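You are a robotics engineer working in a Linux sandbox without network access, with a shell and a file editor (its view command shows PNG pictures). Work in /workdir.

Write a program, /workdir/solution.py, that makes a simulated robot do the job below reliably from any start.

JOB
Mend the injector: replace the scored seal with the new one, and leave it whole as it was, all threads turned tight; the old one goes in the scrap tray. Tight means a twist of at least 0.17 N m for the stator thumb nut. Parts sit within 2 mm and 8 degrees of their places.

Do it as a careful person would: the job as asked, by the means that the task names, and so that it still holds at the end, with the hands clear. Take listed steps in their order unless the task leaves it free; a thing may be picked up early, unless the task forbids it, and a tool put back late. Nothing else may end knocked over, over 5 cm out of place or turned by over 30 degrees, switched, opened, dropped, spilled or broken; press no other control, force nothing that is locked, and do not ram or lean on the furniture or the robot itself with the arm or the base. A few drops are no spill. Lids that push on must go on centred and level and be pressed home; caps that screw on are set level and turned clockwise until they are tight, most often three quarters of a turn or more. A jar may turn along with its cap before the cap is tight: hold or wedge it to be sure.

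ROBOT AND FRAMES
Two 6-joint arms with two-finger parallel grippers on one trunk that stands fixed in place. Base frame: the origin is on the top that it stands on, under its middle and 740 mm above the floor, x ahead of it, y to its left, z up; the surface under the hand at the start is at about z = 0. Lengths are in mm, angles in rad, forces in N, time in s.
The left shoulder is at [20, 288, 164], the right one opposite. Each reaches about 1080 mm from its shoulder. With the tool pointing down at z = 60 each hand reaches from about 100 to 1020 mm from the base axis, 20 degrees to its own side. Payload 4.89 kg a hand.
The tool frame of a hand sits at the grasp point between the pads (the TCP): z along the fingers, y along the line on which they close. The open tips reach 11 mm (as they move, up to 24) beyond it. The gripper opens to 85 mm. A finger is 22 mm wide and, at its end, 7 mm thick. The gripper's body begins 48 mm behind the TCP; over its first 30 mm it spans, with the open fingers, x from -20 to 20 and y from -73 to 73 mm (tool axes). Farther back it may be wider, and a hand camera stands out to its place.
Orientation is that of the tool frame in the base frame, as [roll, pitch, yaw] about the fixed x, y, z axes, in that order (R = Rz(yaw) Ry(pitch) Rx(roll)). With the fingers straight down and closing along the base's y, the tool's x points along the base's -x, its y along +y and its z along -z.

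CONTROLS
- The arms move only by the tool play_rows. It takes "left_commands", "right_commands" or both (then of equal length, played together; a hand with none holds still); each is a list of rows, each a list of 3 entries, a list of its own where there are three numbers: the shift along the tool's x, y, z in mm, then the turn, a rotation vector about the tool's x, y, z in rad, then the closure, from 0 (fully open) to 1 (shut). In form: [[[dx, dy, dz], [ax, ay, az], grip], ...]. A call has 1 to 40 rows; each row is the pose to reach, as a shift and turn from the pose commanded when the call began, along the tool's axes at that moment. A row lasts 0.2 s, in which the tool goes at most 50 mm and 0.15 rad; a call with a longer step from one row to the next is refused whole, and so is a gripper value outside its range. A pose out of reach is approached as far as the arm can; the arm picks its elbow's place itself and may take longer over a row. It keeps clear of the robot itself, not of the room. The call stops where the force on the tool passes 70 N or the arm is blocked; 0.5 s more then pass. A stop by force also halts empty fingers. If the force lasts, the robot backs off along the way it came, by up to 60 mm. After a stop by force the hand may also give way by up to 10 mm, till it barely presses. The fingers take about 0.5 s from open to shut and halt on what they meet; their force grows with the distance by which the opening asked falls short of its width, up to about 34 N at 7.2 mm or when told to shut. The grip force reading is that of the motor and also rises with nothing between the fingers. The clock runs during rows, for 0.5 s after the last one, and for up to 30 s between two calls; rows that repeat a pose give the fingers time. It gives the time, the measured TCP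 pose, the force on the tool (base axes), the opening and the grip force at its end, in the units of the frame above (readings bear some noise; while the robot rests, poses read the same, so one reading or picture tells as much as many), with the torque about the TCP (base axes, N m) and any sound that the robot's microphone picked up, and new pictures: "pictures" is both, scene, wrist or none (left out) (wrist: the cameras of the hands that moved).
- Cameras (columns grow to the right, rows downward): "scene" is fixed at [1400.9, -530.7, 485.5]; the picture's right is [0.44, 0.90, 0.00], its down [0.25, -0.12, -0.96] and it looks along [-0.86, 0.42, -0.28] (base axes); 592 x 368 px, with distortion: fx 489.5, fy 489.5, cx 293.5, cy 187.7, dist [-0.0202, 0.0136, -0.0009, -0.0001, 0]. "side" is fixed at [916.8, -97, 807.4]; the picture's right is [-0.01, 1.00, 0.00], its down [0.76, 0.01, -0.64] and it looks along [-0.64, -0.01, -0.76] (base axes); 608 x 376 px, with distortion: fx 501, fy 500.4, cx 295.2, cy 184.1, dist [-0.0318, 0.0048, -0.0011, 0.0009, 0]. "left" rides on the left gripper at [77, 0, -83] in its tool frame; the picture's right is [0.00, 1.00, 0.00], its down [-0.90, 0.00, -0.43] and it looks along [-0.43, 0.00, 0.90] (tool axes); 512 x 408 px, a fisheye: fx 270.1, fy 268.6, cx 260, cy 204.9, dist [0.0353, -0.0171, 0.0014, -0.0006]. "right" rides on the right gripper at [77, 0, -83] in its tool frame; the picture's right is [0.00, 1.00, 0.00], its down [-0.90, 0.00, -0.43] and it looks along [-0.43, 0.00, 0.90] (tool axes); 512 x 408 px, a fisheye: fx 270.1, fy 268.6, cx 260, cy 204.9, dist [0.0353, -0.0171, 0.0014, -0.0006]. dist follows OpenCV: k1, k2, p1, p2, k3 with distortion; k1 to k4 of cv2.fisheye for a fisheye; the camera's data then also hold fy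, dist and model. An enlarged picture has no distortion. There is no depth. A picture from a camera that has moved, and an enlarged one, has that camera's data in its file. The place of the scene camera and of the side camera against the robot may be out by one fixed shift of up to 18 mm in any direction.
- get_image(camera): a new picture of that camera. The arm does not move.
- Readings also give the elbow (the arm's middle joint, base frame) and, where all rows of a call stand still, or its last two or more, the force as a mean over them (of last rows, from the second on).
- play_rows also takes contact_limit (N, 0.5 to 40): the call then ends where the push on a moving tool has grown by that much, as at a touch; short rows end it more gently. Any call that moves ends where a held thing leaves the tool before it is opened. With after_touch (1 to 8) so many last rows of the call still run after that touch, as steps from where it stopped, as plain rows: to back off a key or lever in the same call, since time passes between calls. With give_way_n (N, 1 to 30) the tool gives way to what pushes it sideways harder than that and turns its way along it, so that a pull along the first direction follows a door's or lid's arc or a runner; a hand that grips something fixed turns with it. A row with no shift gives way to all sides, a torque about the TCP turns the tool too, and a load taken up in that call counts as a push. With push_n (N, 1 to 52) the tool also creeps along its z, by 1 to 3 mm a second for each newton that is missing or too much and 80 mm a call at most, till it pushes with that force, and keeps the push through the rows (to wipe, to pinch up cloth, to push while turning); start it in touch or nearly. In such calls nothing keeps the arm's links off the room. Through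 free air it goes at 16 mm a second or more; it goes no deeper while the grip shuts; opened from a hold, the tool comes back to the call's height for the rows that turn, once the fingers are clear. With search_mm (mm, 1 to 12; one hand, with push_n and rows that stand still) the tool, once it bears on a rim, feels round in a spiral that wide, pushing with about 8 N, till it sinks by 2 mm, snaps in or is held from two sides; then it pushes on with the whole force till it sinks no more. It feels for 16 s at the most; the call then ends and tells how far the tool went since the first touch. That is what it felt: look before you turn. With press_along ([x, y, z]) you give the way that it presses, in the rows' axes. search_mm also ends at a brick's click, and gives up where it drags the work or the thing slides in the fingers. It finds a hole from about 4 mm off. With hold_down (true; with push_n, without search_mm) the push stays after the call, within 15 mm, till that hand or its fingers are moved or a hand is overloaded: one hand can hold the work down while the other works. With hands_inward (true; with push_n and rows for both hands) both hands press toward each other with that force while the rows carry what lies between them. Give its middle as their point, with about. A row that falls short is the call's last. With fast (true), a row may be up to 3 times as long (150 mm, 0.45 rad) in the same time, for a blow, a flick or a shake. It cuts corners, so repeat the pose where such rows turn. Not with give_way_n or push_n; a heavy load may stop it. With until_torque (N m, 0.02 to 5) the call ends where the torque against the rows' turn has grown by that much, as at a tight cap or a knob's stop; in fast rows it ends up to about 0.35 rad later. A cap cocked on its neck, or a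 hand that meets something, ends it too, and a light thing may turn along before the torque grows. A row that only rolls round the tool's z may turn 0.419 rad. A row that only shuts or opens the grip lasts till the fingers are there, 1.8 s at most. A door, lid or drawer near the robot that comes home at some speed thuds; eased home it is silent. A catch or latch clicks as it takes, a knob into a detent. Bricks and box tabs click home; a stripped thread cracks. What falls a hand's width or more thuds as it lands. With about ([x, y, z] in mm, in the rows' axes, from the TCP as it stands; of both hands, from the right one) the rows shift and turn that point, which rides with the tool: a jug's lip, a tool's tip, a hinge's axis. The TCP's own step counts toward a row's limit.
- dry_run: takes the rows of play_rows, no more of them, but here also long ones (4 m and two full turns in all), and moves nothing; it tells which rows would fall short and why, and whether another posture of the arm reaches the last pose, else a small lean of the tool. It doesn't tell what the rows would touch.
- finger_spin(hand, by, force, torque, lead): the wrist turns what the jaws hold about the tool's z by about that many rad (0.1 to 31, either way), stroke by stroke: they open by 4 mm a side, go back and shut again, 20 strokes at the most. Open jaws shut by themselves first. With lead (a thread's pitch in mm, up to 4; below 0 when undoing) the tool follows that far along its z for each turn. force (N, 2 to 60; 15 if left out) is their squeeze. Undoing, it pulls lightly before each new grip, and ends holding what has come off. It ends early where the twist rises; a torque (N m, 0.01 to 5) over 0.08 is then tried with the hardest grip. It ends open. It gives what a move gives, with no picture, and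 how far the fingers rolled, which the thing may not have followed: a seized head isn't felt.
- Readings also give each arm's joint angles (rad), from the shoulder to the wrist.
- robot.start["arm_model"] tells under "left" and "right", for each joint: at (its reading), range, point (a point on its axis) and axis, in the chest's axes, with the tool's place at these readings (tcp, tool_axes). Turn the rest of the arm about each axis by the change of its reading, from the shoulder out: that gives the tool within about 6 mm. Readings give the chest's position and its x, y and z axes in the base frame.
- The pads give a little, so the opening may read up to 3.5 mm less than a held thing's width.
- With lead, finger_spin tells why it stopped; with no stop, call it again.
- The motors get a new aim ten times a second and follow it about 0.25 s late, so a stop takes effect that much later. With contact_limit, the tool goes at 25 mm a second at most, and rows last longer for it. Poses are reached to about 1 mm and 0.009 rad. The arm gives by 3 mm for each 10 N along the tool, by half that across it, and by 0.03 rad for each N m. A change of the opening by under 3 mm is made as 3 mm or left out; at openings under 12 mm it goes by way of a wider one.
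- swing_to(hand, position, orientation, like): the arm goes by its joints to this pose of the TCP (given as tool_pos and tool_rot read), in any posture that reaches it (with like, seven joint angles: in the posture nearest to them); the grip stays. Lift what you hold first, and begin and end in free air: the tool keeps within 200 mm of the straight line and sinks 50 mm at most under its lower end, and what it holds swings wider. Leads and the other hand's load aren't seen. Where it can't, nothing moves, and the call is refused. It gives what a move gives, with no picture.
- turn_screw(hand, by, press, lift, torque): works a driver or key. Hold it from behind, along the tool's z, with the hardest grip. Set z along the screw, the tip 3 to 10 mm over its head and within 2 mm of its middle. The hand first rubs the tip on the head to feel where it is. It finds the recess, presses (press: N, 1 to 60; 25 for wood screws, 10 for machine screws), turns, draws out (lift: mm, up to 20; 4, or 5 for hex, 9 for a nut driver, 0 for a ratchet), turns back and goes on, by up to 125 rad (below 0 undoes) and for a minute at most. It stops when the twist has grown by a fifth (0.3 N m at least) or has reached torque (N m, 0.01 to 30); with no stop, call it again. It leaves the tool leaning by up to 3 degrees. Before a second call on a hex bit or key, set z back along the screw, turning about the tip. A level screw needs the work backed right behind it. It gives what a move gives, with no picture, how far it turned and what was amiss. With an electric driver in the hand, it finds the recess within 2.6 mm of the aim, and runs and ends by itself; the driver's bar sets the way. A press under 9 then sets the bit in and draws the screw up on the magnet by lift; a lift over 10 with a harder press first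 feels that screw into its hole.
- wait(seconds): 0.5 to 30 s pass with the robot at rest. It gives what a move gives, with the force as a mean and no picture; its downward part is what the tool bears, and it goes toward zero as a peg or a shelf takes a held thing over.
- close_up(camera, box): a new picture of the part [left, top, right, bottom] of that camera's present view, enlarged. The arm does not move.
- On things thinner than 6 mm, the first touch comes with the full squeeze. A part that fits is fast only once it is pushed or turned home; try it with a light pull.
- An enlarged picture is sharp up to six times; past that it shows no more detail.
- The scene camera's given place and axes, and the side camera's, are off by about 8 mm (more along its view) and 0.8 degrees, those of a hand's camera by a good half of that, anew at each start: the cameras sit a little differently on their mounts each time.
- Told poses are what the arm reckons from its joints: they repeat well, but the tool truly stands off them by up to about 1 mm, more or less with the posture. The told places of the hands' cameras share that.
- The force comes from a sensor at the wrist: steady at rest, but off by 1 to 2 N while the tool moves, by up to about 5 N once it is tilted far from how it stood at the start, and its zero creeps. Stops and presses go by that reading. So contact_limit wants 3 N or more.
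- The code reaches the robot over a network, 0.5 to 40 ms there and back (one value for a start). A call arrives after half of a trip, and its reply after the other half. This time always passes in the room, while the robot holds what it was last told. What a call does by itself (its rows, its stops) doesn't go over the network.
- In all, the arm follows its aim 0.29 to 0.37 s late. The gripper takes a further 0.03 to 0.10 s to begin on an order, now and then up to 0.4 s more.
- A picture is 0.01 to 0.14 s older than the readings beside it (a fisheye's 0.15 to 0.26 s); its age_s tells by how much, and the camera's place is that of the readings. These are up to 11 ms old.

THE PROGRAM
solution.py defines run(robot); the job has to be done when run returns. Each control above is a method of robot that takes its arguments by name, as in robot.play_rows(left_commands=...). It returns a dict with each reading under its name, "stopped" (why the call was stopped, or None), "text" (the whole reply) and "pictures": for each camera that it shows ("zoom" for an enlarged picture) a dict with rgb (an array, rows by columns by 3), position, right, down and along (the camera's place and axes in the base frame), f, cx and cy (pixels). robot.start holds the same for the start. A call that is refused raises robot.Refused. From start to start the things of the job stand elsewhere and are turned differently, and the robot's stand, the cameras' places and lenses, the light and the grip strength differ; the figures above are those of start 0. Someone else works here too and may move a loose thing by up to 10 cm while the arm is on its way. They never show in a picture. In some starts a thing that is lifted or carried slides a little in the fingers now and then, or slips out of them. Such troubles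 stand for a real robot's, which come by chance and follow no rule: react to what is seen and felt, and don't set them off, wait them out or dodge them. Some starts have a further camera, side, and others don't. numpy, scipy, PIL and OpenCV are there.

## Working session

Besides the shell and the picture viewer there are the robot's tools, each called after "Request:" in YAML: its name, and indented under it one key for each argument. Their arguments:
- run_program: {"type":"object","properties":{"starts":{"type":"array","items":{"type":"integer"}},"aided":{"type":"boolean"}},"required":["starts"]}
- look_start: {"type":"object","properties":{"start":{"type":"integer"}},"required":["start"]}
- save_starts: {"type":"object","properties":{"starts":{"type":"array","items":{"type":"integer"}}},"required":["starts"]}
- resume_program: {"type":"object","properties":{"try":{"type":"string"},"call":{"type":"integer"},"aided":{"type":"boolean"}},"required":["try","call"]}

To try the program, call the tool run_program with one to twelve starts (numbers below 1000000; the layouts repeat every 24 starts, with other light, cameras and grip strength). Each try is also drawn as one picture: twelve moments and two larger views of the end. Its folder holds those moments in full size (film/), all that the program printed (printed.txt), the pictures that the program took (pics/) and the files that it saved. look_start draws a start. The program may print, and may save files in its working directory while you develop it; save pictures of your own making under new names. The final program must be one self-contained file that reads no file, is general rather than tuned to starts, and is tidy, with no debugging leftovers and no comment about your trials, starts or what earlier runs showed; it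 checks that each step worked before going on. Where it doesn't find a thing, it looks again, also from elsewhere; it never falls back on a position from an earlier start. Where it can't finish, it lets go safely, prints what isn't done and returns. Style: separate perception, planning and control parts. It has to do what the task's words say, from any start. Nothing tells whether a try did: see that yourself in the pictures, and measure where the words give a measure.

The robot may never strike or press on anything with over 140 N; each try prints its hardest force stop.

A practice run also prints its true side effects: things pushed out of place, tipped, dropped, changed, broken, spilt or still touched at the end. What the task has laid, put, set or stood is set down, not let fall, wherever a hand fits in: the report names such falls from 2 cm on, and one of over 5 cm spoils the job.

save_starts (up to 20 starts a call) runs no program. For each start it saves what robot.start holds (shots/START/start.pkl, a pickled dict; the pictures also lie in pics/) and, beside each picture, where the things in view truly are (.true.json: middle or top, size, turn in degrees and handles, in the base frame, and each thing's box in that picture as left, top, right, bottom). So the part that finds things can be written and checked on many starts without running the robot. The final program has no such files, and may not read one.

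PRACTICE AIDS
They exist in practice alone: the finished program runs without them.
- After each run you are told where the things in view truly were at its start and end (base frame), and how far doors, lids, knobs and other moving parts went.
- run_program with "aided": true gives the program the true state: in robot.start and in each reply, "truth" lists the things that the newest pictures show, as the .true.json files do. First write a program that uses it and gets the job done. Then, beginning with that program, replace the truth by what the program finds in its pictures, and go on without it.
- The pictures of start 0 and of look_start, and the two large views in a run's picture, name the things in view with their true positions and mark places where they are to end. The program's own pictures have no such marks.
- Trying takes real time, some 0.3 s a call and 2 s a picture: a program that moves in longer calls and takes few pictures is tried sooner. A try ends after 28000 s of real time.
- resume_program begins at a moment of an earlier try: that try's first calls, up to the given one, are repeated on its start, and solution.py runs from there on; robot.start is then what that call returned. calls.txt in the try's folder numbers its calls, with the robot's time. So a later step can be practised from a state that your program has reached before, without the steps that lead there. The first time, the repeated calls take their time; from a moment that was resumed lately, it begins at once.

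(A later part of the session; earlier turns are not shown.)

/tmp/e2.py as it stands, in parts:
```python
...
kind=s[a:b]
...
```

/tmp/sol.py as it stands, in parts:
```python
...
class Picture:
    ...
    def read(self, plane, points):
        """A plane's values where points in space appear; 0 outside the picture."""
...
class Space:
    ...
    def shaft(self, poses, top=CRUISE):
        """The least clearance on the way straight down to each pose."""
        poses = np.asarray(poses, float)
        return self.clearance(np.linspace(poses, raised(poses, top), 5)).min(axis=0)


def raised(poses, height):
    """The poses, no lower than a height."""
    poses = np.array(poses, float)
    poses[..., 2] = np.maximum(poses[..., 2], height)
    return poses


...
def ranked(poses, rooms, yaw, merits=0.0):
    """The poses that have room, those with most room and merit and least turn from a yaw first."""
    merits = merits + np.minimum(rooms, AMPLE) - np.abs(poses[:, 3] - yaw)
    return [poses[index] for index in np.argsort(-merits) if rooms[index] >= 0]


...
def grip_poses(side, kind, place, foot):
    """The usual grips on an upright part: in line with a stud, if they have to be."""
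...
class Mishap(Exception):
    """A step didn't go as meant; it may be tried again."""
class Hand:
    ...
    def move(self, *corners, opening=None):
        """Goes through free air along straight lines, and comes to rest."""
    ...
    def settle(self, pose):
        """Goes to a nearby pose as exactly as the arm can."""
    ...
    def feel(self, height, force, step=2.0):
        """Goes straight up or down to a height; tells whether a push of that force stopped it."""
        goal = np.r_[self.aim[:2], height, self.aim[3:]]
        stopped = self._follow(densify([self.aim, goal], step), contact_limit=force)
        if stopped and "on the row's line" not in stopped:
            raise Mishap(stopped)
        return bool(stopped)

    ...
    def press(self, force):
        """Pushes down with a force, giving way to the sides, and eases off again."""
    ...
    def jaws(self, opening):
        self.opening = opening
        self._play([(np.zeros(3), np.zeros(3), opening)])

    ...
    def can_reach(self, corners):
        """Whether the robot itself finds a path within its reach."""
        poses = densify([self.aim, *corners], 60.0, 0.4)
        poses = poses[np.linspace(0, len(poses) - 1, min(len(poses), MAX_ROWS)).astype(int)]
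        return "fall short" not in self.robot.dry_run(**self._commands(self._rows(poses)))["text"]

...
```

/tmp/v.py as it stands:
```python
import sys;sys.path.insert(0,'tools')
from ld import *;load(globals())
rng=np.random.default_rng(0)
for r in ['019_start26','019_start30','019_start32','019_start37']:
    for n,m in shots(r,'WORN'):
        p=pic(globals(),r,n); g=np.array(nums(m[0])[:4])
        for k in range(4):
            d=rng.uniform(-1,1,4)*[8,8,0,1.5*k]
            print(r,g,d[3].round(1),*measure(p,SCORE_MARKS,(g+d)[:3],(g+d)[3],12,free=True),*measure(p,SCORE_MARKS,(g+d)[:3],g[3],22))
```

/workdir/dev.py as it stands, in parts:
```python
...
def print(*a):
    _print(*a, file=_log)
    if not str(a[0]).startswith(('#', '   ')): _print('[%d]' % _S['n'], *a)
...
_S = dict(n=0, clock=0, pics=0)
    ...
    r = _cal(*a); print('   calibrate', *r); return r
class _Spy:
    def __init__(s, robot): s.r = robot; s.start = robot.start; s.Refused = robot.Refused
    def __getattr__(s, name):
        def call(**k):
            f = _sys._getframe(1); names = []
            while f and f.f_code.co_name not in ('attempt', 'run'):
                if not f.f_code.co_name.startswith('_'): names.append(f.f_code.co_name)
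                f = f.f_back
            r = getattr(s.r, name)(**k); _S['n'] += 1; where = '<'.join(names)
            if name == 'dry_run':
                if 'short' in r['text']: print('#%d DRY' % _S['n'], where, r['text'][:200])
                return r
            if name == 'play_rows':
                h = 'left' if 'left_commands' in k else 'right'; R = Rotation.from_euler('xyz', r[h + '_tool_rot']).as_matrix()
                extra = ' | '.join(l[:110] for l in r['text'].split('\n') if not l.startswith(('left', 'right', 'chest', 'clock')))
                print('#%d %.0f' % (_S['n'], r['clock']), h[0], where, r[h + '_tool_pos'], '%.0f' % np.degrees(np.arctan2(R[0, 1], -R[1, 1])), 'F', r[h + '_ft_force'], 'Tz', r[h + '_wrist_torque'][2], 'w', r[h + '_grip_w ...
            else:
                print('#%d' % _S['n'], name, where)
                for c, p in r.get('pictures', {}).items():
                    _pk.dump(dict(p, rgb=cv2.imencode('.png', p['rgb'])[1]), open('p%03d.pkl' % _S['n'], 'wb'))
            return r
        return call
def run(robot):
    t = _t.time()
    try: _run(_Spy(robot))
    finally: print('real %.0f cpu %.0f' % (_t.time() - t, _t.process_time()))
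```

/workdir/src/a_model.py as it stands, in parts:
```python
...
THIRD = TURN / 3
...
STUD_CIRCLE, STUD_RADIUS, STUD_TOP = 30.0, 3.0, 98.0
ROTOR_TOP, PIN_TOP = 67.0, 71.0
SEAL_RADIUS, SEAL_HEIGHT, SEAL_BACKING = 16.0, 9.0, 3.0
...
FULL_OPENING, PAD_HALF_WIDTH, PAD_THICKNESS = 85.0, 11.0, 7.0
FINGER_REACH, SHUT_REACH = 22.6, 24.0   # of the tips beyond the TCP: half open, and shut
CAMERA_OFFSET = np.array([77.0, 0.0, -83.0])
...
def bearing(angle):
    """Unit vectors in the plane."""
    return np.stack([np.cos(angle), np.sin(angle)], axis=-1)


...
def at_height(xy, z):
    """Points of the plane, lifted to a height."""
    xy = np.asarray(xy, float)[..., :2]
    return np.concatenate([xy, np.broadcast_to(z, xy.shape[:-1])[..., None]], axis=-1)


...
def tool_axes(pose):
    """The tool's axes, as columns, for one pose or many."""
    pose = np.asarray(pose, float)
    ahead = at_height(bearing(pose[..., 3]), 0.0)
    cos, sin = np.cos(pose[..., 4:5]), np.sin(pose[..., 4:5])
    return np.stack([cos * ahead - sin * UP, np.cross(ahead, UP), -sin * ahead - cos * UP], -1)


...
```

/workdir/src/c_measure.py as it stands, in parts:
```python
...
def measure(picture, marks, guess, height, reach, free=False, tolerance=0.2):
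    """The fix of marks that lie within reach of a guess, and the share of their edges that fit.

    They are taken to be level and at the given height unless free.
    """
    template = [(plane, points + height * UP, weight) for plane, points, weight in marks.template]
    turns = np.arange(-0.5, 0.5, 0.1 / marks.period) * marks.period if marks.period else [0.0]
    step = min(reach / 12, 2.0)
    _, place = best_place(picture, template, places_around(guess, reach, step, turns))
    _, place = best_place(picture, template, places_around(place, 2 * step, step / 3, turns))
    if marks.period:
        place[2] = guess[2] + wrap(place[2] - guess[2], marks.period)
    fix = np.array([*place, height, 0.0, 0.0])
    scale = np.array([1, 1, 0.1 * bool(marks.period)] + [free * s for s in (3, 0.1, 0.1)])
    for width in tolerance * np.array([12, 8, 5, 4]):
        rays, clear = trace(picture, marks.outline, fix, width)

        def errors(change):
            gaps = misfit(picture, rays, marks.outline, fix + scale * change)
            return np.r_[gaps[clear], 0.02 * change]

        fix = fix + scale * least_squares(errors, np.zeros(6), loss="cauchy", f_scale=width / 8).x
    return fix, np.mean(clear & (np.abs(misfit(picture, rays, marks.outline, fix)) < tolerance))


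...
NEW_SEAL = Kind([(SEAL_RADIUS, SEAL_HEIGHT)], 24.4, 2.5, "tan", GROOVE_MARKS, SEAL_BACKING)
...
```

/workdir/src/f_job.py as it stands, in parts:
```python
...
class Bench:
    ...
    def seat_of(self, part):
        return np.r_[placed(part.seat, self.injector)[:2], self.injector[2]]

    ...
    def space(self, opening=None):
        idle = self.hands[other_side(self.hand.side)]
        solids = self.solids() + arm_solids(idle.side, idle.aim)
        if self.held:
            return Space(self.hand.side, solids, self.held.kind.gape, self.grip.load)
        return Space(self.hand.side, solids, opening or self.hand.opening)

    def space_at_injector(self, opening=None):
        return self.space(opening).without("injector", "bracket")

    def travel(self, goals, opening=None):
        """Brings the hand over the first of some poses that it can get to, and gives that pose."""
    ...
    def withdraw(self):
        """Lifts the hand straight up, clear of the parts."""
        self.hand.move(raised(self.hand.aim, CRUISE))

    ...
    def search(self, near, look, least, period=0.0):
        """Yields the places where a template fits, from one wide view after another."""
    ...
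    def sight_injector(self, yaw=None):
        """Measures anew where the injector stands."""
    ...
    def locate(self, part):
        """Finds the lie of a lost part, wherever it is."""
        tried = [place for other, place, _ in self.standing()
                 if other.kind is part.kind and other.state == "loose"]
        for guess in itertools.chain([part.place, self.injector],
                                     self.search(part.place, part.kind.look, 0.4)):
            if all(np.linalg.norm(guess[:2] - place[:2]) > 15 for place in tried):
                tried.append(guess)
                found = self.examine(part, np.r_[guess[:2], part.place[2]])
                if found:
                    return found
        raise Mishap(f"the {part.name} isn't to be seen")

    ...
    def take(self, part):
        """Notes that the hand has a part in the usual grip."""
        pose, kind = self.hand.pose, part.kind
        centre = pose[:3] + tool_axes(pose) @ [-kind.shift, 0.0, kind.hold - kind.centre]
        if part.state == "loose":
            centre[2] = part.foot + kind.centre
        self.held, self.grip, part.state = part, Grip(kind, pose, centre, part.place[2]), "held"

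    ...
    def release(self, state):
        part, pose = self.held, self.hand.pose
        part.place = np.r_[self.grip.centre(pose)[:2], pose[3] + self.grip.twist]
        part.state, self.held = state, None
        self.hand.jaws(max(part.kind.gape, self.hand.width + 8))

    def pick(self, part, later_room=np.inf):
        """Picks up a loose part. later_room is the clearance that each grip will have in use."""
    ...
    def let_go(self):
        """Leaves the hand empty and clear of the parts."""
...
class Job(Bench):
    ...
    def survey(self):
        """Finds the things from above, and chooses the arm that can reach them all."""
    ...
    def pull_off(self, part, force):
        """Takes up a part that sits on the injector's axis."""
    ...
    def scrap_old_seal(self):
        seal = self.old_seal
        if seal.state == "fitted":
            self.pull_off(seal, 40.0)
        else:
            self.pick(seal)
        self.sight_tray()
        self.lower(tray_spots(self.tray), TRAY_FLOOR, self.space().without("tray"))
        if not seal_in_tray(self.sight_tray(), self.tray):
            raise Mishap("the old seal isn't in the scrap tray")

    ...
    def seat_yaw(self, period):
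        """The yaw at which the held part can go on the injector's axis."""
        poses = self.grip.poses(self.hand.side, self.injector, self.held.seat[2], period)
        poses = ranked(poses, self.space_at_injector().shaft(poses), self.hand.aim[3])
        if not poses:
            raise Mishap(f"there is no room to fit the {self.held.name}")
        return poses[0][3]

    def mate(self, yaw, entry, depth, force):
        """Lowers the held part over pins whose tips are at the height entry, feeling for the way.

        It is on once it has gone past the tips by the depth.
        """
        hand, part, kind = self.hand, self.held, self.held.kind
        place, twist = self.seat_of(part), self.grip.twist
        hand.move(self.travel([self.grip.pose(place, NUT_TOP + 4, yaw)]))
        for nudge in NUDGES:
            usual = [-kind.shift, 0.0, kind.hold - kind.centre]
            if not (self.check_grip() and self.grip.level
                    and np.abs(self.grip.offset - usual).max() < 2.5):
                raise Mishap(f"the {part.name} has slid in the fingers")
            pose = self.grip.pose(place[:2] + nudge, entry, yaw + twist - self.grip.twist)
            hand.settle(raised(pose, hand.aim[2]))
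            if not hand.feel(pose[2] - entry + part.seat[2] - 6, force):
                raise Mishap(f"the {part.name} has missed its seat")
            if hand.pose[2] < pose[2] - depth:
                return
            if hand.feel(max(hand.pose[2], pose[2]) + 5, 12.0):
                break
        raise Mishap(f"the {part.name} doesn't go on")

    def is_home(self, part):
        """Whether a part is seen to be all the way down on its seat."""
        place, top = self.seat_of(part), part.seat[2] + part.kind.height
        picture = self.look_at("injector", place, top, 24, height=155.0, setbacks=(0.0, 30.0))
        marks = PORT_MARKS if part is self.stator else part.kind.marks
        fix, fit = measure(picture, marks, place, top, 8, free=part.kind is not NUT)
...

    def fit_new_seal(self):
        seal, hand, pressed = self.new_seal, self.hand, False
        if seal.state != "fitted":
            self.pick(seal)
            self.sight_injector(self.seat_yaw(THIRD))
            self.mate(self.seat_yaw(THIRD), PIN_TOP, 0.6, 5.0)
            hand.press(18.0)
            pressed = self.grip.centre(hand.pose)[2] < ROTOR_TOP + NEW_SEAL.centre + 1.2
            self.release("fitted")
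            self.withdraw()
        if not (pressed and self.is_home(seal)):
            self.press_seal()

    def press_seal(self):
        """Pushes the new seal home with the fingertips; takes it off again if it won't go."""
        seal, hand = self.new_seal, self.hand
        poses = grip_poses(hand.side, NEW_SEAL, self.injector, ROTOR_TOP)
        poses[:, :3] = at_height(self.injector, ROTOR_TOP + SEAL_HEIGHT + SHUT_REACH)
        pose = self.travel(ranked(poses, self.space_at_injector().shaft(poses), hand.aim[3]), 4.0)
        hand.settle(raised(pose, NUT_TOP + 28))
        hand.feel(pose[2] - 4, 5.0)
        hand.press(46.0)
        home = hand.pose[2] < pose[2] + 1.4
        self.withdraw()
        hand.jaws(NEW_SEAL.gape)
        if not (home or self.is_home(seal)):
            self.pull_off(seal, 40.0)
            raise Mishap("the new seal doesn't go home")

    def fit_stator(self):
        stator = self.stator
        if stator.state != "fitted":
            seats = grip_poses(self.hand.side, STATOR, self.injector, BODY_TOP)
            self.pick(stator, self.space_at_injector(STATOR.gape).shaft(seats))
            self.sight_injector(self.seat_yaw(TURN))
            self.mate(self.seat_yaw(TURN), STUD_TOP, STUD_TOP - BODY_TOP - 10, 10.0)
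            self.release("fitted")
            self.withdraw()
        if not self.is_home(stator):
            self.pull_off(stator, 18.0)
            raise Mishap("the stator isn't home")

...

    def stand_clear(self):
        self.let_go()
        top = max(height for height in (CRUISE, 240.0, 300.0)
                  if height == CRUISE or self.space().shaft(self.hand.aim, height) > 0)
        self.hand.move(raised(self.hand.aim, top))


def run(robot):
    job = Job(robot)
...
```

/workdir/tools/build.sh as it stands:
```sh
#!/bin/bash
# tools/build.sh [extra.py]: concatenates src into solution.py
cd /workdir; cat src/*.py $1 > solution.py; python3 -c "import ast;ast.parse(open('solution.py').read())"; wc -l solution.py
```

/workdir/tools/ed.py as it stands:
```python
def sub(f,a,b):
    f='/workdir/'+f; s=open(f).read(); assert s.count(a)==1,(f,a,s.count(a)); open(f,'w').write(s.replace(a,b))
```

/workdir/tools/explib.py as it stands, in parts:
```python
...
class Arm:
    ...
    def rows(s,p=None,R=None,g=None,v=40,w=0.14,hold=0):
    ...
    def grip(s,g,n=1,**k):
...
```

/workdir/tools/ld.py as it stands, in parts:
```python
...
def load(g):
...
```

```bash
cd /workdir && cat > /tmp/e4.py <<'EOF'
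import sys,re; sys.path.insert(0,'tools')
from ed import sub
sub('src/c_measure.py','step = min(reach / 12, 2.0)','step = min(reach / 12, 2.0 if marks.period else 0.6)')
sub('src/a_model.py','22.6, 24.0 ','22.6, 23.4 ')
sub('src/f_job.py','''        centre = pose[:3] + tool_axes(pose) @ [-kind.shift, 0.0, kind.hold - kind.centre]
''','''        shift = np.copysign(kind.shift, (part.place[:2] - pose[:2]) @ bearing(pose[3]))
        centre = pose[:3] + tool_axes(pose) @ [shift, 0.0, kind.hold - kind.centre]
''')
sub('src/f_job.py','''        hand, part, kind = self.hand, self.held, self.held.kind
        place, twist = self.seat_of(part), self.grip.twist
''','''        hand, part, taken = self.hand, self.held, self.grip
        place = self.seat_of(part)
''')
sub('src/f_job.py','''            usual = [-kind.shift, 0.0, kind.hold - kind.centre]
''','')
sub('src/f_job.py','self.grip.offset - usual','self.grip.offset - taken.offset')
sub('src/f_job.py','yaw + twist - self.grip.twist','yaw + taken.twist - self.grip.twist')
s=open('src/f_job.py').read()
a=s.index('    def fit_new_seal'); b=s.index('    def fit_stator')
s=s[:a]+'''    def fit_new_seal(self):
        seal = self.new_seal
        if seal.state != "fitted":
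            self.pick(seal)
            self.sight_injector(self.seat_yaw(THIRD))
            self.mate(self.seat_yaw(THIRD), PIN_TOP, 0.6, 5.0)
            self.hand.press(10.0)
            self.release("fitted")
            self.withdraw()
        self.press_seal()
        if not self.is_home(seal):
            seal.state = "lost"
            raise Mishap("the new seal isn't home")

    def press_seal(self):
        """Pushes the new seal down on its pins with the tips of the shut fingers."""
        hand = self.hand
        poses = grip_poses(hand.side, NEW_SEAL, self.injector, ROTOR_TOP)
        poses[:, :3] = at_height(self.injector, ROTOR_TOP + SEAL_HEIGHT + SHUT_REACH)
        pose = self.travel(ranked(poses, self.space_at_injector().shaft(poses), hand.aim[3]))
        hand.jaws(0.0)
        hand.settle(raised(pose, STUD_TOP + 28))
        hand.feel(pose[2] - 4, 5.0)
        hand.press(42.0)
        self.withdraw()
        hand.jaws(NEW_SEAL.gape)

'''+s[b:]
a=s.index('    def stand_clear'); b=s.index('\n\ndef run')
s=s[:a]+'''    def stand_clear(self):
        """Leaves the hand empty and well above the work."""
        self.let_go()
        for height in (300.0, 260.0, 220.0):
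            pose = raised(self.hand.aim, height)
            if self.space().shaft(self.hand.aim, height) > 0 and self.hand.can_reach([pose]):
                return self.hand.move(pose)
'''+s[b:]
open('src/f_job.py','w').write(s)
sub('src/f_job.py','''        for guess in itertools.chain([part.place, self.injector],
                                     self.search(part.place, part.kind.look, 0.4)):
''','''        for guess in itertools.chain([part.place], self.search(part.place, part.kind.look, 0.4)):
''')
EOF
python3 /tmp/e4.py; python3 /tmp/v.py | awk '{print $NF}' | sort | uniq -c; python3 tools/lint.py
```

```text
     16 1.0
unused globals []
unused members []
unknown members set()
```

```bash
cd /workdir && cat > /tmp/e5.py <<'EOF'
import sys,re; sys.path.insert(0,'tools')
from ed import sub
sub('src/f_job.py','''            seal.state = "lost"
            raise Mishap("the new seal isn't home")''','''            self.pull_off(seal, 40.0)
            raise Mishap("the new seal isn't home")''')
sub('dev.py','''            r = getattr(s.r, name)(**k); _S['n'] += 1; where = '<'.join(names)
''','''            where = '<'.join(names); r = _fault(s, where, k) if name == 'play_rows' else None
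            if r is None: r = getattr(s.r, name)(**k)
            _S['n'] += 1
            if name == 'play_rows': _S['last'] = r
''')
sub('dev.py','''class _Spy:''','''import re as _re
_fs = fit_shape
def fit_shape(*a):
    r = _fs(*a); print('   fit_shape blob', a[2], '->', *r); return r
def _fault(s, where, k):
    h = 'left' if 'left_commands' in k else 'right'; rows = k[h + '_commands']
    for f in _S['faults']:
        if f[1] > 0 and _re.search(f[0], where):
            last = _S['last']; R = Rotation.from_euler('xyz', last[h + '_tool_rot']).as_matrix(); z0 = last[h + '_tool_pos'][2]
            if last[h + '_grip_force'] < 10 or last[h + '_grip_width'] < 5: continue
            hit = [i for i, r in enumerate(rows) if (z0 + (R @ r[0])[2] - f[2]) * (z0 - f[2]) <= 0] if f[2] else [len(rows) // 2]
            if not hit: continue
            f[1] -= 1
            if f[1]: continue
            i = hit[0]; end = list(rows[i]); g = end[2]
            if f[2]: end[0] = [float(v) for v in np.array(end[0]) * (f[2] - z0) / (R @ end[0])[2]]
            wide = 1 - (last[h + '_grip_width'] + 6) / 85
            side = [float(v) for v in np.add(end[0], [f[3] if len(f) > 3 else 0, 0, 0])]
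            tilt = [end[1][0], end[1][1] + (f[4] if len(f) > 4 else 0), end[1][2]]; half = [float(v) for v in np.mean([tilt, end[1]], 0)]
            r = s.r.play_rows(**{h + '_commands': rows[:i] + [end, [side, half, g], [side, tilt, g], [side, tilt, g]] + 3 * [[side, tilt, wide]] + [[end[0], half, wide], [end[0], end[1], wide], end]})
            print('FAULT', f, where)
            return dict(r, stopped='injected: the held thing left the tool')
class _Spy:''')
sub('dev.py','''    t = _t.time()
''','''    t = _t.time(); _S['faults'] = [list(f) for key, fs in _FAULTS for f in fs if np.allclose(key, np.r_[robot.start['left_tool_pos'], robot.start['right_tool_pos']], atol=0.6)]
''')
EOF
python3 /tmp/e5.py
cat > tools/faults.py <<'EOF'
"usage: faults.py '{start:[names]}' -> builds solution.py with dev.py and the fault table"
import sys,os,pickle;sys.path.insert(0,'/workdir/tools')
from ld import *
F=dict(nutlift=lambda n,z,*a:('withdraw<remove_nut',n,z,*a),nutdown=lambda n,z,*a:('lower<set_aside<remove_nut',n,z,*a),
 nutpick=lambda n,z,*a:('withdraw<pick<fit_nut',n,z,*a),nutmate=lambda n,z,*a:('mate<fit_nut',n,z,*a),nutway=lambda n:('travel<lower<set_aside<remove_nut',n,0),
 stlift=lambda z,*a:('pull_off<remove_stator',1,z,*a),stdown=lambda z,*a:('lower<set_aside<remove_stator',1,z,*a),stmate=lambda z,*a:('mate<fit_stator',1,z,*a),
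 oldlift=lambda z,*a:('pull_off<scrap',1,z,*a),olddown=lambda z,*a:('lower<scrap',1,z,*a),oldway=lambda:('travel<sight_tray<scrap',1,0),
 newpick=lambda z,*a:('withdraw<pick<fit_new',1,z,*a),newmate=lambda z,*a:('mate<fit_new',1,z,*a),newway=lambda:('sight_injector<fit_new',1,0))
T=[]
for s,fs in eval(sys.argv[1] if len(sys.argv)>1 else '{}',F).items():
    r=survey(s)[3] if s>=24 else pickle.load(open(f'/workdir/shots/{s}/start.pkl','rb'))
    T.append((list(r['left_tool_pos'])+list(r['right_tool_pos']),fs))
os.system('/workdir/tools/build.sh dev.py');open('/workdir/solution.py','a').write('_FAULTS = %r\n'%T)
EOF
python3 tools/faults.py '{39:[nutlift(1,155),stlift(156),oldlift(112),newmate(120)],40:[nutdown(1,75,0,0.28),stdown(80),olddown(70),newpick(60),nutmate(2,152)],41:[nutlift(2,165,3),stmate(160),oldlift(135,6)],42:[nutway(1),newway(),oldway()],43:[nutpick(1,80,0,.28),stlift(156,4),newmate(115,5)],45:[nutlift(3,150,-4),nutmate(3,150,4)]}'; tail -c 600 solution.py
```

```text
1936 solution.py
it_nut', 2, 152)]), ([470.3, -65.1, 392.1, 404.9, -464.1, 391.2], [('withdraw<remove_nut', 2, 165, 3), ('mate<fit_stator', 1, 160), ('pull_off<scrap', 1, 135, 6)]), ([625.2, 294.8, 297.1, 544.1, -137.3, 361.6], [('travel<lower<set_aside<remove_nut', 1, 0), ('sight_injector<fit_new', 1, 0), ('travel<sight_tray<scrap', 1, 0)]), ([421.1, 582.5, 381.2, 467.4, 82.5, 327.8], [('withdraw<pick<fit_nut', 1, 80, 0, 0.28), ('pull_off<remove_stator', 1, 156, 4), ('mate<fit_new', 1, 115, 5)]), ([560.2, 27.7, 370.1, 487.2, -518.0, 358.8], [('withdraw<remove_nut', 3, 150, -4), ('mate<fit_nut', 3, 150, 4)])]
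```

Request:
run_program:
  starts: [26,37,39,40,41,42,43,45]

```text
start 26: the program ran to its end; ended at 783 s after 364 calls; force stops 0; side effects: none; picture: runs/020_start26/film.png
truly, at the start (base frame, mm): new seal middle [156.0, -247.0, 4.0], turned 120.0 degrees; valve stator middle [168.0, -128.0, 81.0], turned -89.0 degrees; stator thumb nut middle [198.0, -127.0, 99.0], turned -89.0 degrees; stator thumb nut middle [153.0, -102.0, 99.0], turned -89.0 degrees; stator thumb nut middle [154.0, -154.0, 99.0], turned -89.0 degrees; scrap top [154.0, 92.0, 4.0], turned -89.0 degrees; lint free wipes box middle [568.0, -569.0, 35.0], turned -82.0 degrees; leaflet middle [397.0, -215.0, 133.0], turned -83.0 degrees; amber bottle middle [564.0, -854.0, 88.0], turned -8.0 degrees; chemical jar middle [435.0, -867.0, 43.0], turned 8.0 degrees
truly, at the end (base frame, mm): new seal middle [168.0, -128.0, 71.0], turned 151.0 degrees; valve stator middle [168.0, -128.0, 81.0], turned -89.0 degrees; stator thumb nut middle [198.0, -127.0, 99.0], turned 35.0 degrees; stator thumb nut middle [153.0, -102.0, 99.0], turned 25.0 degrees; stator thumb nut middle [154.0, -154.0, 99.0], turned 35.0 degrees; scored seal middle [151.0, 88.0, 8.0], turned -86.0 degrees; scrap top [154.0, 92.0, 4.0], turned -89.0 degrees; injector body middle [168.0, -128.0, 49.0], turned -89.0 degrees; leaflet middle [397.0, -215.0, 133.0], turned -83.0 degrees; scrap tray middle [154.0, 92.0, 13.0], turned -89.0 degrees
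[360] The injector is mended, and the old seal is in the scrap tray.
[364] real 1258 cpu 13

start 37: the program ran to its end; ended at 1249 s after 614 calls; force stops 0; side effects: none; picture: runs/020_start37/film.png
truly, at the start (base frame, mm): new seal middle [75.0, 120.0, 4.0], turned -106.0 degrees; valve stator middle [156.0, 50.0, 81.0], turned 56.0 degrees; stator thumb nut middle [131.0, 67.0, 99.0], turned 56.0 degrees; stator thumb nut middle [154.0, 20.0, 99.0], turned 56.0 degrees; stator thumb nut middle [183.0, 63.0, 99.0], turned 56.0 degrees; scrap top [41.0, -138.0, 4.0], turned 56.0 degrees
truly, at the end (base frame, mm): new seal middle [155.0, 50.0, 71.0], turned -64.0 degrees; valve stator middle [155.0, 50.0, 81.0], turned 56.0 degrees; stator thumb nut middle [131.0, 66.0, 99.0], turned 153.0 degrees; stator thumb nut middle [154.0, 20.0, 99.0], turned 178.0 degrees; stator thumb nut middle [182.0, 63.0, 99.0], turned 141.0 degrees; scored seal middle [44.0, -138.0, 8.0], turned 64.0 degrees; scrap top [41.0, -138.0, 4.0], turned 56.0 degrees; injector body middle [156.0, 50.0, 49.0], turned 56.0 degrees; scrap tray middle [41.0, -138.0, 13.0], turned 56.0 degrees; leaflet middle [-143.0, 108.0, 133.0], turned 60.0 degrees
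[340] Trying again: the third nut isn't between the fingers.
[560] Trying again: the third nut can't be stood up.
[610] The injector is mended, and the old seal is in the scrap tray.
[614] real 1803 cpu 39

start 39: the program ran to its end; ended at 1636 s after 839 calls; force stops 0; side effects: none; picture: runs/020_start39/film.png
truly, at the start (base frame, mm): new seal middle [171.0, 306.0, 4.0], turned -156.0 degrees; valve stator middle [138.0, 63.0, 81.0], turned 86.0 degrees; stator thumb nut middle [108.0, 65.0, 99.0], turned 86.0 degrees; stator thumb nut middle [151.0, 36.0, 99.0], turned 86.0 degrees; stator thumb nut middle [155.0, 88.0, 99.0], turned 86.0 degrees; scrap top [132.0, -157.0, 4.0], turned 86.0 degrees; injector body middle [138.0, 63.0, 49.0], turned 86.0 degrees
truly, at the end (base frame, mm): new seal middle [138.0, 63.0, 71.0], turned -154.0 degrees; valve stator middle [139.0, 63.0, 81.0], turned 86.0 degrees; stator thumb nut middle [108.0, 65.0, 99.0], turned -24.0 degrees; stator thumb nut middle [151.0, 36.0, 99.0], turned -141.0 degrees; stator thumb nut middle [155.0, 88.0, 99.0], turned -134.0 degrees; scored seal middle [135.0, -159.0, 8.0], turned -132.0 degrees; scrap top [132.0, -157.0, 4.0], turned 86.0 degrees; injector body middle [138.0, 63.0, 49.0], turned 86.0 degrees; scrap tray middle [132.0, -157.0, 13.0], turned 86.0 degrees; leaflet middle [-189.0, -34.0, 133.0], turned 81.0 degrees
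[46] FAULT ['withdraw<remove_nut', 0, 155] move<withdraw<remove_nut
[47] Trying again: the right hand didn't get there: injected: the held thing left the tool.
[153] FAULT ['pull_off<remove_stator', 0, 156] move<withdraw<lift<pull_off<remove_stator
[154] Trying again: the right hand didn't get there: injected: the held thing left the tool.
[191] FAULT ['pull_off<scrap', 0, 112] feel<lift<pull_off<scrap_old_seal
[192] Trying again: injected: the held thing left the tool.
[397] Trying again: the old seal can't be stood up.
[440] FAULT ['mate<fit_new', 0, 120] feel<mate<fit_new_seal
[441] Trying again: injected: the held thing left the tool.
[670] Trying again: the first nut doesn't go down tight.
[835] The injector is mended, and the old seal is in the scrap tray.
[839] real 2513 cpu 59

start 40: the program ran to its end; ended at 2566 s after 1329 calls; force stops 0; side effects: none; picture: runs/020_start40/film.png
truly, at the start (base frame, mm): new seal middle [97.0, 190.0, 4.0], turned -131.0 degrees; valve stator middle [136.0, 45.0, 81.0], turned 89.0 degrees; stator thumb nut middle [106.0, 45.0, 99.0], turned 89.0 degrees; stator thumb nut middle [151.0, 19.0, 99.0], turned 89.0 degrees; stator thumb nut middle [152.0, 71.0, 99.0], turned 89.0 degrees; scrap top [144.0, -175.0, 4.0], turned 89.0 degrees
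truly, at the end (base frame, mm): new seal middle [284.0, -123.0, 16.0], turned -54.0 degrees; valve stator middle [288.0, 162.0, 19.0], turned 82.0 degrees; stator thumb nut middle [260.0, -16.0, 15.0], turned -146.0 degrees; stator thumb nut middle [280.0, 60.0, 15.0], turned -130.0 degrees; stator thumb nut middle [180.0, 180.0, 15.0], turned -114.0 degrees; scored seal middle [143.0, -176.0, 8.0], turned 168.0 degrees; scrap top [143.0, -172.0, 4.0], turned 89.0 degrees; scrap tray middle [143.0, -172.0, 13.0], turned 89.0 degrees; injector body middle [136.0, 45.0, 49.0], turned 89.0 degrees
[49] FAULT ['lower<set_aside<remove_nut', 0, 75, 0, 0.28] move<lower<set_aside<remove_nut
[50] Trying again: the right hand didn't get there: injected: the held thing left the tool.
[163] FAULT ['lower<set_aside<remove_stator', 0, 80] move<lower<set_aside<remove_stator
[164] Trying again: the right hand didn't get there: injected: the held thing left the tool.
[191] FAULT ['lower<scrap', 0, 70] move<lower<scrap_old_seal
[192] Trying again: the right hand didn't get there: injected: the held thing left the tool.
[403] Trying again: the old seal can't be stood up.
[437] FAULT ['withdraw<pick<fit_new', 0, 60] move<withdraw<pick<fit_new_seal
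[438] Trying again: the right hand didn't get there: injected: the held thing left the tool.
[658] Trying again: the new seal can't be stood up.
[663] Trying again: the new seal isn't where it was.
[879] Trying again: the new seal can't be stood up.
[884] Trying again: the new seal isn't where it was.
[1101] Trying again: the new seal can't be stood up.
[1106] Trying again: the new seal isn't where it was.
[1325] Giving up: the new seal can't be stood up. Not done: fit the new seal; put the stator back; screw the first nut tight; screw the second nut tight; screw the third nut tight.
[1329] real 2979 cpu 113

start 41: the program ran to its end; ended at 1301 s after 682 calls; force stops 0; side effects: none; picture: runs/020_start41/film.png
truly, at the start (base frame, mm): new seal middle [359.0, -243.0, 4.0], turned 135.0 degrees; valve stator middle [245.0, -137.0, 81.0], turned -58.0 degrees; stator thumb nut middle [271.0, -121.0, 99.0], turned -58.0 degrees; stator thumb nut middle [219.0, -123.0, 99.0], turned -58.0 degrees; stator thumb nut middle [246.0, -167.0, 99.0], turned -58.0 degrees; scrap top [119.0, 44.0, 4.0], turned -58.0 degrees; leaflet middle [551.0, -17.0, 133.0], turned -68.0 degrees; injector body middle [245.0, -137.0, 49.0], turned -58.0 degrees
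truly, at the end (base frame, mm): new seal middle [245.0, -137.0, 71.0], turned -177.0 degrees; valve stator middle [245.0, -137.0, 81.0], turned -58.0 degrees; stator thumb nut middle [271.0, -121.0, 99.0], turned 75.0 degrees; stator thumb nut middle [219.0, -123.0, 99.0], turned 5.0 degrees; stator thumb nut middle [246.0, -167.0, 99.0], turned 86.0 degrees; scored seal middle [119.0, 39.0, 8.0], turned 109.0 degrees; scrap top [119.0, 44.0, 4.0], turned -58.0 degrees; injector body middle [245.0, -137.0, 49.0], turned -58.0 degrees; scrap tray middle [119.0, 44.0, 13.0], turned -58.0 degrees; leaflet middle [551.0, -17.0, 133.0], turned -68.0 degrees
[72] FAULT ['withdraw<remove_nut', 0, 165, 3] move<withdraw<remove_nut
[73] Trying again: the right hand didn't get there: injected: the held thing left the tool.
[233] FAULT ['pull_off<scrap', 0, 135, 6] move<withdraw<lift<pull_off<scrap_old_seal
[234] Trying again: the right hand didn't get there: injected: the held thing left the tool.
[444] Trying again: the old seal can't be stood up.
[533] FAULT ['mate<fit_stator', 0, 160] feel<mate<fit_stator
[534] Trying again: injected: the held thing left the tool.
[678] The injector is mended, and the old seal is in the scrap tray.
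[682] real 1872 cpu 52

start 42: the program ran to its end; ended at 840 s after 447 calls; force stops 0; side effects: none; picture: runs/020_start42/film.png
truly, at the start (base frame, mm): new seal middle [210.0, 168.0, 4.0], turned 124.0 degrees; valve stator middle [156.0, 20.0, 81.0], turned 80.0 degrees; stator thumb nut middle [126.0, 25.0, 99.0], turned 80.0 degrees; stator thumb nut middle [166.0, -8.0, 99.0], turned 80.0 degrees; stator thumb nut middle [175.0, 43.0, 99.0], turned 80.0 degrees; scrap top [129.0, -198.0, 4.0], turned 80.0 degrees
truly, at the end (base frame, mm): new seal middle [156.0, 20.0, 71.0], turned -39.0 degrees; valve stator middle [155.0, 21.0, 81.0], turned 81.0 degrees; stator thumb nut middle [126.0, 25.0, 99.0], turned -161.0 degrees; stator thumb nut middle [166.0, -8.0, 99.0], turned -158.0 degrees; stator thumb nut middle [175.0, 44.0, 99.0], turned -157.0 degrees; scored seal middle [126.0, -203.0, 8.0], turned -20.0 degrees; scrap top [129.0, -199.0, 4.0], turned 80.0 degrees; injector body middle [156.0, 21.0, 49.0], turned 81.0 degrees; scrap tray middle [129.0, -199.0, 13.0], turned 80.0 degrees; leaflet middle [-173.0, 44.0, 133.0], turned 85.0 degrees
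[47] FAULT ['travel<lower<set_aside<remove_nut', 0, 0] move<travel<lower<set_aside<remove_nut
[48] Trying again: the left hand didn't get there: injected: the held thing left the tool.
[150] FAULT ['travel<sight_tray<scrap', 0, 0] move<travel<sight_tray<scrap_old_seal
[151] Trying again: the left hand didn't get there: injected: the held thing left the tool.
[171] Trying again: the old seal isn't where it was.
[220] FAULT ['sight_injector<fit_new', 0, 0] move<travel<look_at<sight_injector<fit_new_seal
[221] Trying again: the left hand didn't get there: injected: the held thing left the tool.
[443] The injector is mended, and the old seal is in the scrap tray.
[447] real 1329 cpu 16

start 43: the program ran to its end; ended at 1565 s after 850 calls; force stops 0; side effects: iv nut is still touched; picture: runs/020_start43/film.png
truly, at the start (base frame, mm): new seal middle [8.0, 194.0, 4.0], turned 31.0 degrees; valve stator middle [164.0, 184.0, 81.0], turned -123.0 degrees; stator thumb nut middle [189.0, 168.0, 99.0], turned -123.0 degrees; stator thumb nut middle [165.0, 214.0, 99.0], turned -123.0 degrees; stator thumb nut middle [137.0, 170.0, 99.0], turned -123.0 degrees; scrap top [275.0, 374.0, 4.0], turned -123.0 degrees; leaflet middle [445.0, 89.0, 133.0], turned -137.0 degrees; amber bottle middle [709.0, 308.0, 50.0], turned -132.0 degrees; injector body middle [164.0, 184.0, 49.0], turned -123.0 degrees
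truly, at the end (base frame, mm): new seal middle [164.0, 184.0, 71.0], turned 117.0 degrees; valve stator middle [164.0, 184.0, 81.0], turned -123.0 degrees; stator thumb nut middle [309.0, 235.0, 165.0], turned -113.0 degrees; stator thumb nut middle [199.0, 300.0, 15.0], turned 8.0 degrees; stator thumb nut middle [79.0, 101.0, 15.0], turned -10.0 degrees; scored seal middle [279.0, 375.0, 8.0], turned -116.0 degrees; scrap top [275.0, 374.0, 4.0], turned -123.0 degrees; injector body middle [164.0, 184.0, 49.0], turned -123.0 degrees; scrap tray middle [275.0, 374.0, 13.0], turned -123.0 degrees; leaflet middle [445.0, 89.0, 133.0], turned -137.0 degrees; amber bottle middle [709.0, 308.0, 50.0], turned -132.0 degrees
[103] Trying again: the right hand didn't get there: stopped in row 5 (right hand): the held thing left the tool; the commanded pose is now the measured one.
[326] Trying again: the third nut can't be stood up.
[337] FAULT ['pull_off<remove_stator', 0, 156, 4] move<withdraw<lift<pull_off<remove_stator
[338] Trying again: the right hand didn't get there: injected: the held thing left the tool.
[339] Trying again: stopped in row 2 (right hand): the held thing left the tool; the commanded pose is now the measured one.
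[409] FAULT ['mate<fit_new', 0, 115, 5] feel<mate<fit_new_seal
[410] Trying again: injected: the held thing left the tool.
[658] FAULT ['withdraw<pick<fit_nut', 0, 80, 0, 0.28] move<withdraw<pick<fit_nut
[659] Trying again: the right hand didn't get there: injected: the held thing left the tool.
[836] Trying again: there is no free way for the hand.
[838] Trying again: there is no free way for the hand.
[840] Trying again: there is no free way for the hand.
[842] Trying again: there is no free way for the hand.
[844] Trying again: there is no free way for the hand.
[846] Trying again: there is no free way for the hand.
[848] Giving up: there is no free way for the hand. Not done: screw the first nut tight; screw the second nut tight; screw the third nut tight.
[850] The hand isn't clear: there is no free way for the hand.
[850] real 1961 cpu 95

start 45: the program ran to its end; ended at 392 s after 198 calls; force stops 0; side effects: none; picture: runs/020_start45/film.png
truly, at the start (base frame, mm): new seal middle [260.0, -291.0, 4.0], turned 0.0 degrees; valve stator middle [267.0, -130.0, 81.0], turned -85.0 degrees; stator thumb nut middle [296.0, -127.0, 99.0], turned -85.0 degrees; stator thumb nut middle [249.0, -105.0, 99.0], turned -85.0 degrees; stator thumb nut middle [254.0, -157.0, 99.0], turned -85.0 degrees; scrap top [237.0, 88.0, 4.0], turned -85.0 degrees; leaflet middle [547.0, -219.0, 133.0], turned -99.0 degrees; lint free wipes box middle [696.0, -542.0, 35.0], turned -78.0 degrees; amber bottle middle [619.0, 304.0, 50.0], turned -94.0 degrees
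truly, at the end (base frame, mm): new seal middle [260.0, -291.0, 4.0], turned 0.0 degrees; valve stator middle [266.0, -130.0, 81.0], turned -85.0 degrees; stator thumb nut middle [380.0, -62.0, 15.0], turned 61.0 degrees; stator thumb nut middle [340.0, -261.0, 15.0], turned 63.0 degrees; stator thumb nut middle [85.0, -229.0, 12.0], turned 61.0 degrees; scrap top [237.0, 88.0, 4.0], turned -85.0 degrees; injector body middle [266.0, -130.0, 49.0], turned -85.0 degrees; leaflet middle [547.0, -219.0, 133.0], turned -99.0 degrees; scrap tray middle [237.0, 88.0, 13.0], turned -85.0 degrees
[102] FAULT ['withdraw<remove_nut', 0, 150, -4] move<withdraw<remove_nut
[103] Trying again: the left hand didn't get there: injected: the held thing left the tool.
[116] Trying again: there is no free way for the hand.
[129] Trying again: there is no free way for the hand.
[142] Trying again: there is no free way for the hand.
[155] Trying again: there is no free way for the hand.
[168] Trying again: there is no free way for the hand.
[181] Trying again: there is no free way for the hand.
[194] Giving up: there is no free way for the hand. Not done: take off the third nut; take off the stator; put the old seal in the scrap tray; fit the new seal; put the stator back; screw the first nut tight; screw the second nut tight; screw the third nut tight.
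[198] real 553 cpu 9
```

```bash
cd /workdir; ls runs/020_start37 | wc -l; for r in 37 39 40 41 42 43 45; do echo == $r; grep -A1 "fit_shape\|FAULT\|Trying" runs/020_start$r/log.txt | grep -v "^#\|^--" | sed 's/blob \[[^]]*\]//; s/guess \[[^]]*\]//; s/  */ /g' | cut -c1-110 | head -14; done
```

```text
79
== 37
Trying again: the third nut isn't between the fingers.
 fit_shape -> [279.3 71.51 11.57] [ 0.24 -0.96 -0.13] 0.8483879961372285
 fit_shape -> [279.98 4.05 12.56] [-0.11 0.99 0.07] 0.8483120072843943
 fit_shape -> [280.62 0.92 23.19] [-0.01 0. 1. ] 0.8354008960657665
 measure BORE_MARKS 29.2 -> [277.26 1.69 6.73 19.7 ] [-3. -3.] fit 1.00
 fit_shape -> [279.88 0.91 11.88] [0.22 0.98 0. ] 0.8428305563480286
 fit_shape -> [280.13 -0.01 23.56] [0. 0.03 1. ] 0.83527184785697
 measure BORE_MARKS 29.6 -> [276.96 0.64 13.02 19.85] [-4. 22.] fit 1.00
 fit_shape -> [278.7 -5.29 11.94] [0.17 0.97 0.2 ] 0.85632910064764
 fit_shape -> [280.07 -0.23 23.18] [ 0. -0.03 1. ] 0.8370829170699933
 measure BORE_MARKS 29.2 -> [277.03 0.36 19.26 19.87] [57. 9.] fit 1.00
 fit_shape -> [280.85 1.58 11.06] [0.19 0.98 0.02] 0.8432969605890931
Trying again: the third nut can't be stood up.
== 39
FAULT ['withdraw<remove_nut', 0, 155] move<withdraw<remove_nut
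Trying again: the right hand didn't get there: injected: the held thing left the tool.
 fit_shape -> [108.16 65.55 112.82] [0.01 0. 1. ] 0.7798402052803081
 measure BORE_MARKS 118.8 -> [105.73 65.24 1.49 114.17] [ 17. -31.] fit 1.00
FAULT ['pull_off<remove_stator', 0, 156] move<withdraw<lift<pull_off<remove_stator
Trying again: the right hand didn't get there: injected: the held thing left the tool.
FAULT ['pull_off<scrap', 0, 112] feel<lift<pull_off<scrap_old_seal
Trying again: injected: the held thing left the tool.
 fit_shape -> [137.45 63.63 73.81] [-0.27 0.17 0.95] 0.9597320929230385
 fit_shape -> [ 280.94 -101.2 7.31] [ 0.19 0.12 -0.97] 0.9728510208435194
 fit_shape -> [ 280.81 -100.51 6.56] [-0.17 0. -0.99] 0.9748899393379576
 fit_shape -> [ 280.02 -100.82 7.31] [ 0.19 0.15 -0.97] 0.9728584414226945
 fit_shape -> [ 278.87 -100.89 4.81] [ 0.24 -0.05 0.97] 0.96889704304537
 fit_shape -> [ 280.07 -101.92 7. ] [ 0.2 0.1 -0.97] 0.9743149085402131
== 40
FAULT ['lower<set_aside<remove_nut', 0, 75, 0, 0.28] move<lower<set_aside<remove_nut
Trying again: the right hand didn't get there: injected: the held thing left the tool.
 fit_shape -> [299.54 -48.42 11.57] [ 0.91 -0.39 0.13] 0.8607751265909722
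 fit_shape -> [260.38 -16.87 22.06] [-0.03 0.03 1. ] 0.8396080931684646
 measure BORE_MARKS 28.1 -> [258.79 -16.44 -0.17 24.27] [ 4. 13.] fit 1.00
FAULT ['lower<set_aside<remove_stator', 0, 80] move<lower<set_aside<remove_stator
Trying again: the right hand didn't get there: injected: the held thing left the tool.
FAULT ['lower<scrap', 0, 70] move<lower<scrap_old_seal
Trying again: the right hand didn't get there: injected: the held thing left the tool.
 fit_shape -> [ 148.05 -172.88 10. ] [ 0.24 0.12 -0.96] 0.9549754015197168
 fit_shape -> [ 281.1 -119.48 2.5 ] [ 0.19 -0.13 0.97] 0.9753694728033432
 fit_shape -> [ 278.9 -123.08 2.19] [ 0.18 -0.08 0.98] 0.9764373562613633
 fit_shape -> [ 279.77 -120.91 2.94] [-0.21 -0.07 0.98] 0.9737311708494153
 fit_shape -> [ 285.58 -122.04 5.06] [-0.12 0.09 -0.99] 0.9776172949333116
== 41
FAULT ['withdraw<remove_nut', 0, 165, 3] move<withdraw<remove_nut
Trying again: the right hand didn't get there: injected: the held thing left the tool.
 fit_shape -> [250.81 -2.6 7.82] [-0.05 -0.04 1. ] 0.8345053927079933
 measure BORE_MARKS 13.8 -> [257.62 -4.8 5.27 54.03] [ -43. -195.] fit 0.78
 fit_shape -> [318.99 -13.07 10.68] [ 0. -1. -0.1] 0.8131771772378175
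 fit_shape -> [319.91 -17.47 13.38] [0. 0.99 0.11] 0.8331652165516198
 fit_shape -> [319.48 -19. 23.93] [0. 0. 1.] 0.8274091125689402
 measure BORE_MARKS 29.9 -> [317.42 -18.67 15.1 23.54] [15. 31.] fit 1.00
FAULT ['pull_off<scrap', 0, 135, 6] move<withdraw<lift<pull_off<scrap_old_seal
Trying again: the right hand didn't get there: injected: the held thing left the tool.
 fit_shape -> [ 254.23 -130.94 73.38] [0.41 0.24 0.88] 0.9671579130922164
 fit_shape -> [ 419.96 -180.57 5.5 ] [-0.22 -0.03 0.97] 0.9693120863957901
 fit_shape -> [ 421.56 -179.21 8.06] [-0.17 0.14 -0.98] 0.9691923271788606
 fit_shape -> [ 419.79 -182.68 8.5 ] [-0.14 0.19 -0.97] 0.9634271321414133
== 42
FAULT ['travel<lower<set_aside<remove_nut', 0, 0] move<travel<lower<set_aside<remove_nut
Trying again: the left hand didn't get there: injected: the held thing left the tool.
 fit_shape -> [230.79 11.23 23.19] [ 0. -0.06 1. ] 0.85082978509478
 measure BORE_MARKS 29.2 -> [231.97 13.22 1.4 21.56] [-12. -15.] fit 1.00
FAULT ['travel<sight_tray<scrap', 0, 0] move<travel<sight_tray<scrap_old_seal
Trying again: the left hand didn't get there: injected: the held thing left the tool.
 fit_shape -> [ 206.23 -140.16 5.88] [-0.1 0.04 -0.99] 0.9605965350027992
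Trying again: the old seal isn't where it was.
 fit_shape -> [ 205.42 -140.16 6.56] [ 0.09 0.1 -0.99] 0.9731642946299015
FAULT ['sight_injector<fit_new', 0, 0] move<travel<look_at<sight_injector<fit_new_seal
Trying again: the left hand didn't get there: injected: the held thing left the tool.
 fit_shape -> [225.28 114.09 4.75] [0.15 0.08 0.99] 0.9838159414704419
 measure GROOVE_MARKS 9.2 -> [225.54 113.86 -0.08 9.37] [-4. -2.] fit 1.00
== 43
Trying again: the right hand didn't get there: stopped in row 5 (right hand): the held thing left the tool; th
 fit_shape -> [77.82 94.7 23.18] [-0.03 0. 1. ] 0.8371774158507655
 measure BORE_MARKS 29.2 -> [73.34 93.49 4.2 16.32] [-15. -4.] fit 1.00
 fit_shape -> [ 79.88 102.02 11.82] [-0.91 0.42 0.02] 0.828972665762739
 fit_shape -> [ 89.73 129.87 9.3 ] [ 0.16 0.54 -0.83] 0.8549551210841374
 fit_shape -> [ 81.77 103.98 12.3 ] [ 0.9 -0.44 -0.01] 0.8278976001505728
 fit_shape -> [80.22 99.85 23.94] [0. 0.01 1. ] 0.83261414213246
 measure BORE_MARKS 29.9 -> [76.21 98.96 9.77 18.4 ] [ -1. -29.] fit 1.00
 fit_shape -> [ 79.76 100.54 10.8 ] [-0.91 0.42 -0.01] 0.8295667364539993
 fit_shape -> [ 79.14 100.53 23.94] [0. 0.02 1. ] 0.8350210657659657
 measure BORE_MARKS 29.9 -> [75.17 99.96 16.84 18.23] [-10. -23.] fit 1.00
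 fit_shape -> [ 79.13 100.94 12.25] [-0.91 0.42 0.06] 0.8321629060729313
Trying again: the third nut can't be stood up.
FAULT ['pull_off<remove_stator', 0, 156, 4] move<withdraw<lift<pull_off<remove_stator
== 45
FAULT ['withdraw<remove_nut', 0, 150, -4] move<withdraw<remove_nut
Trying again: the left hand didn't get there: injected: the held thing left the tool.
Trying again: there is no free way for the hand.
Trying again: there is no free way for the hand.
Trying again: there is no free way for the hand.
Trying again: there is no free way for the hand.
Trying again: there is no free way for the hand.
Trying again: there is no free way for the hand.
```

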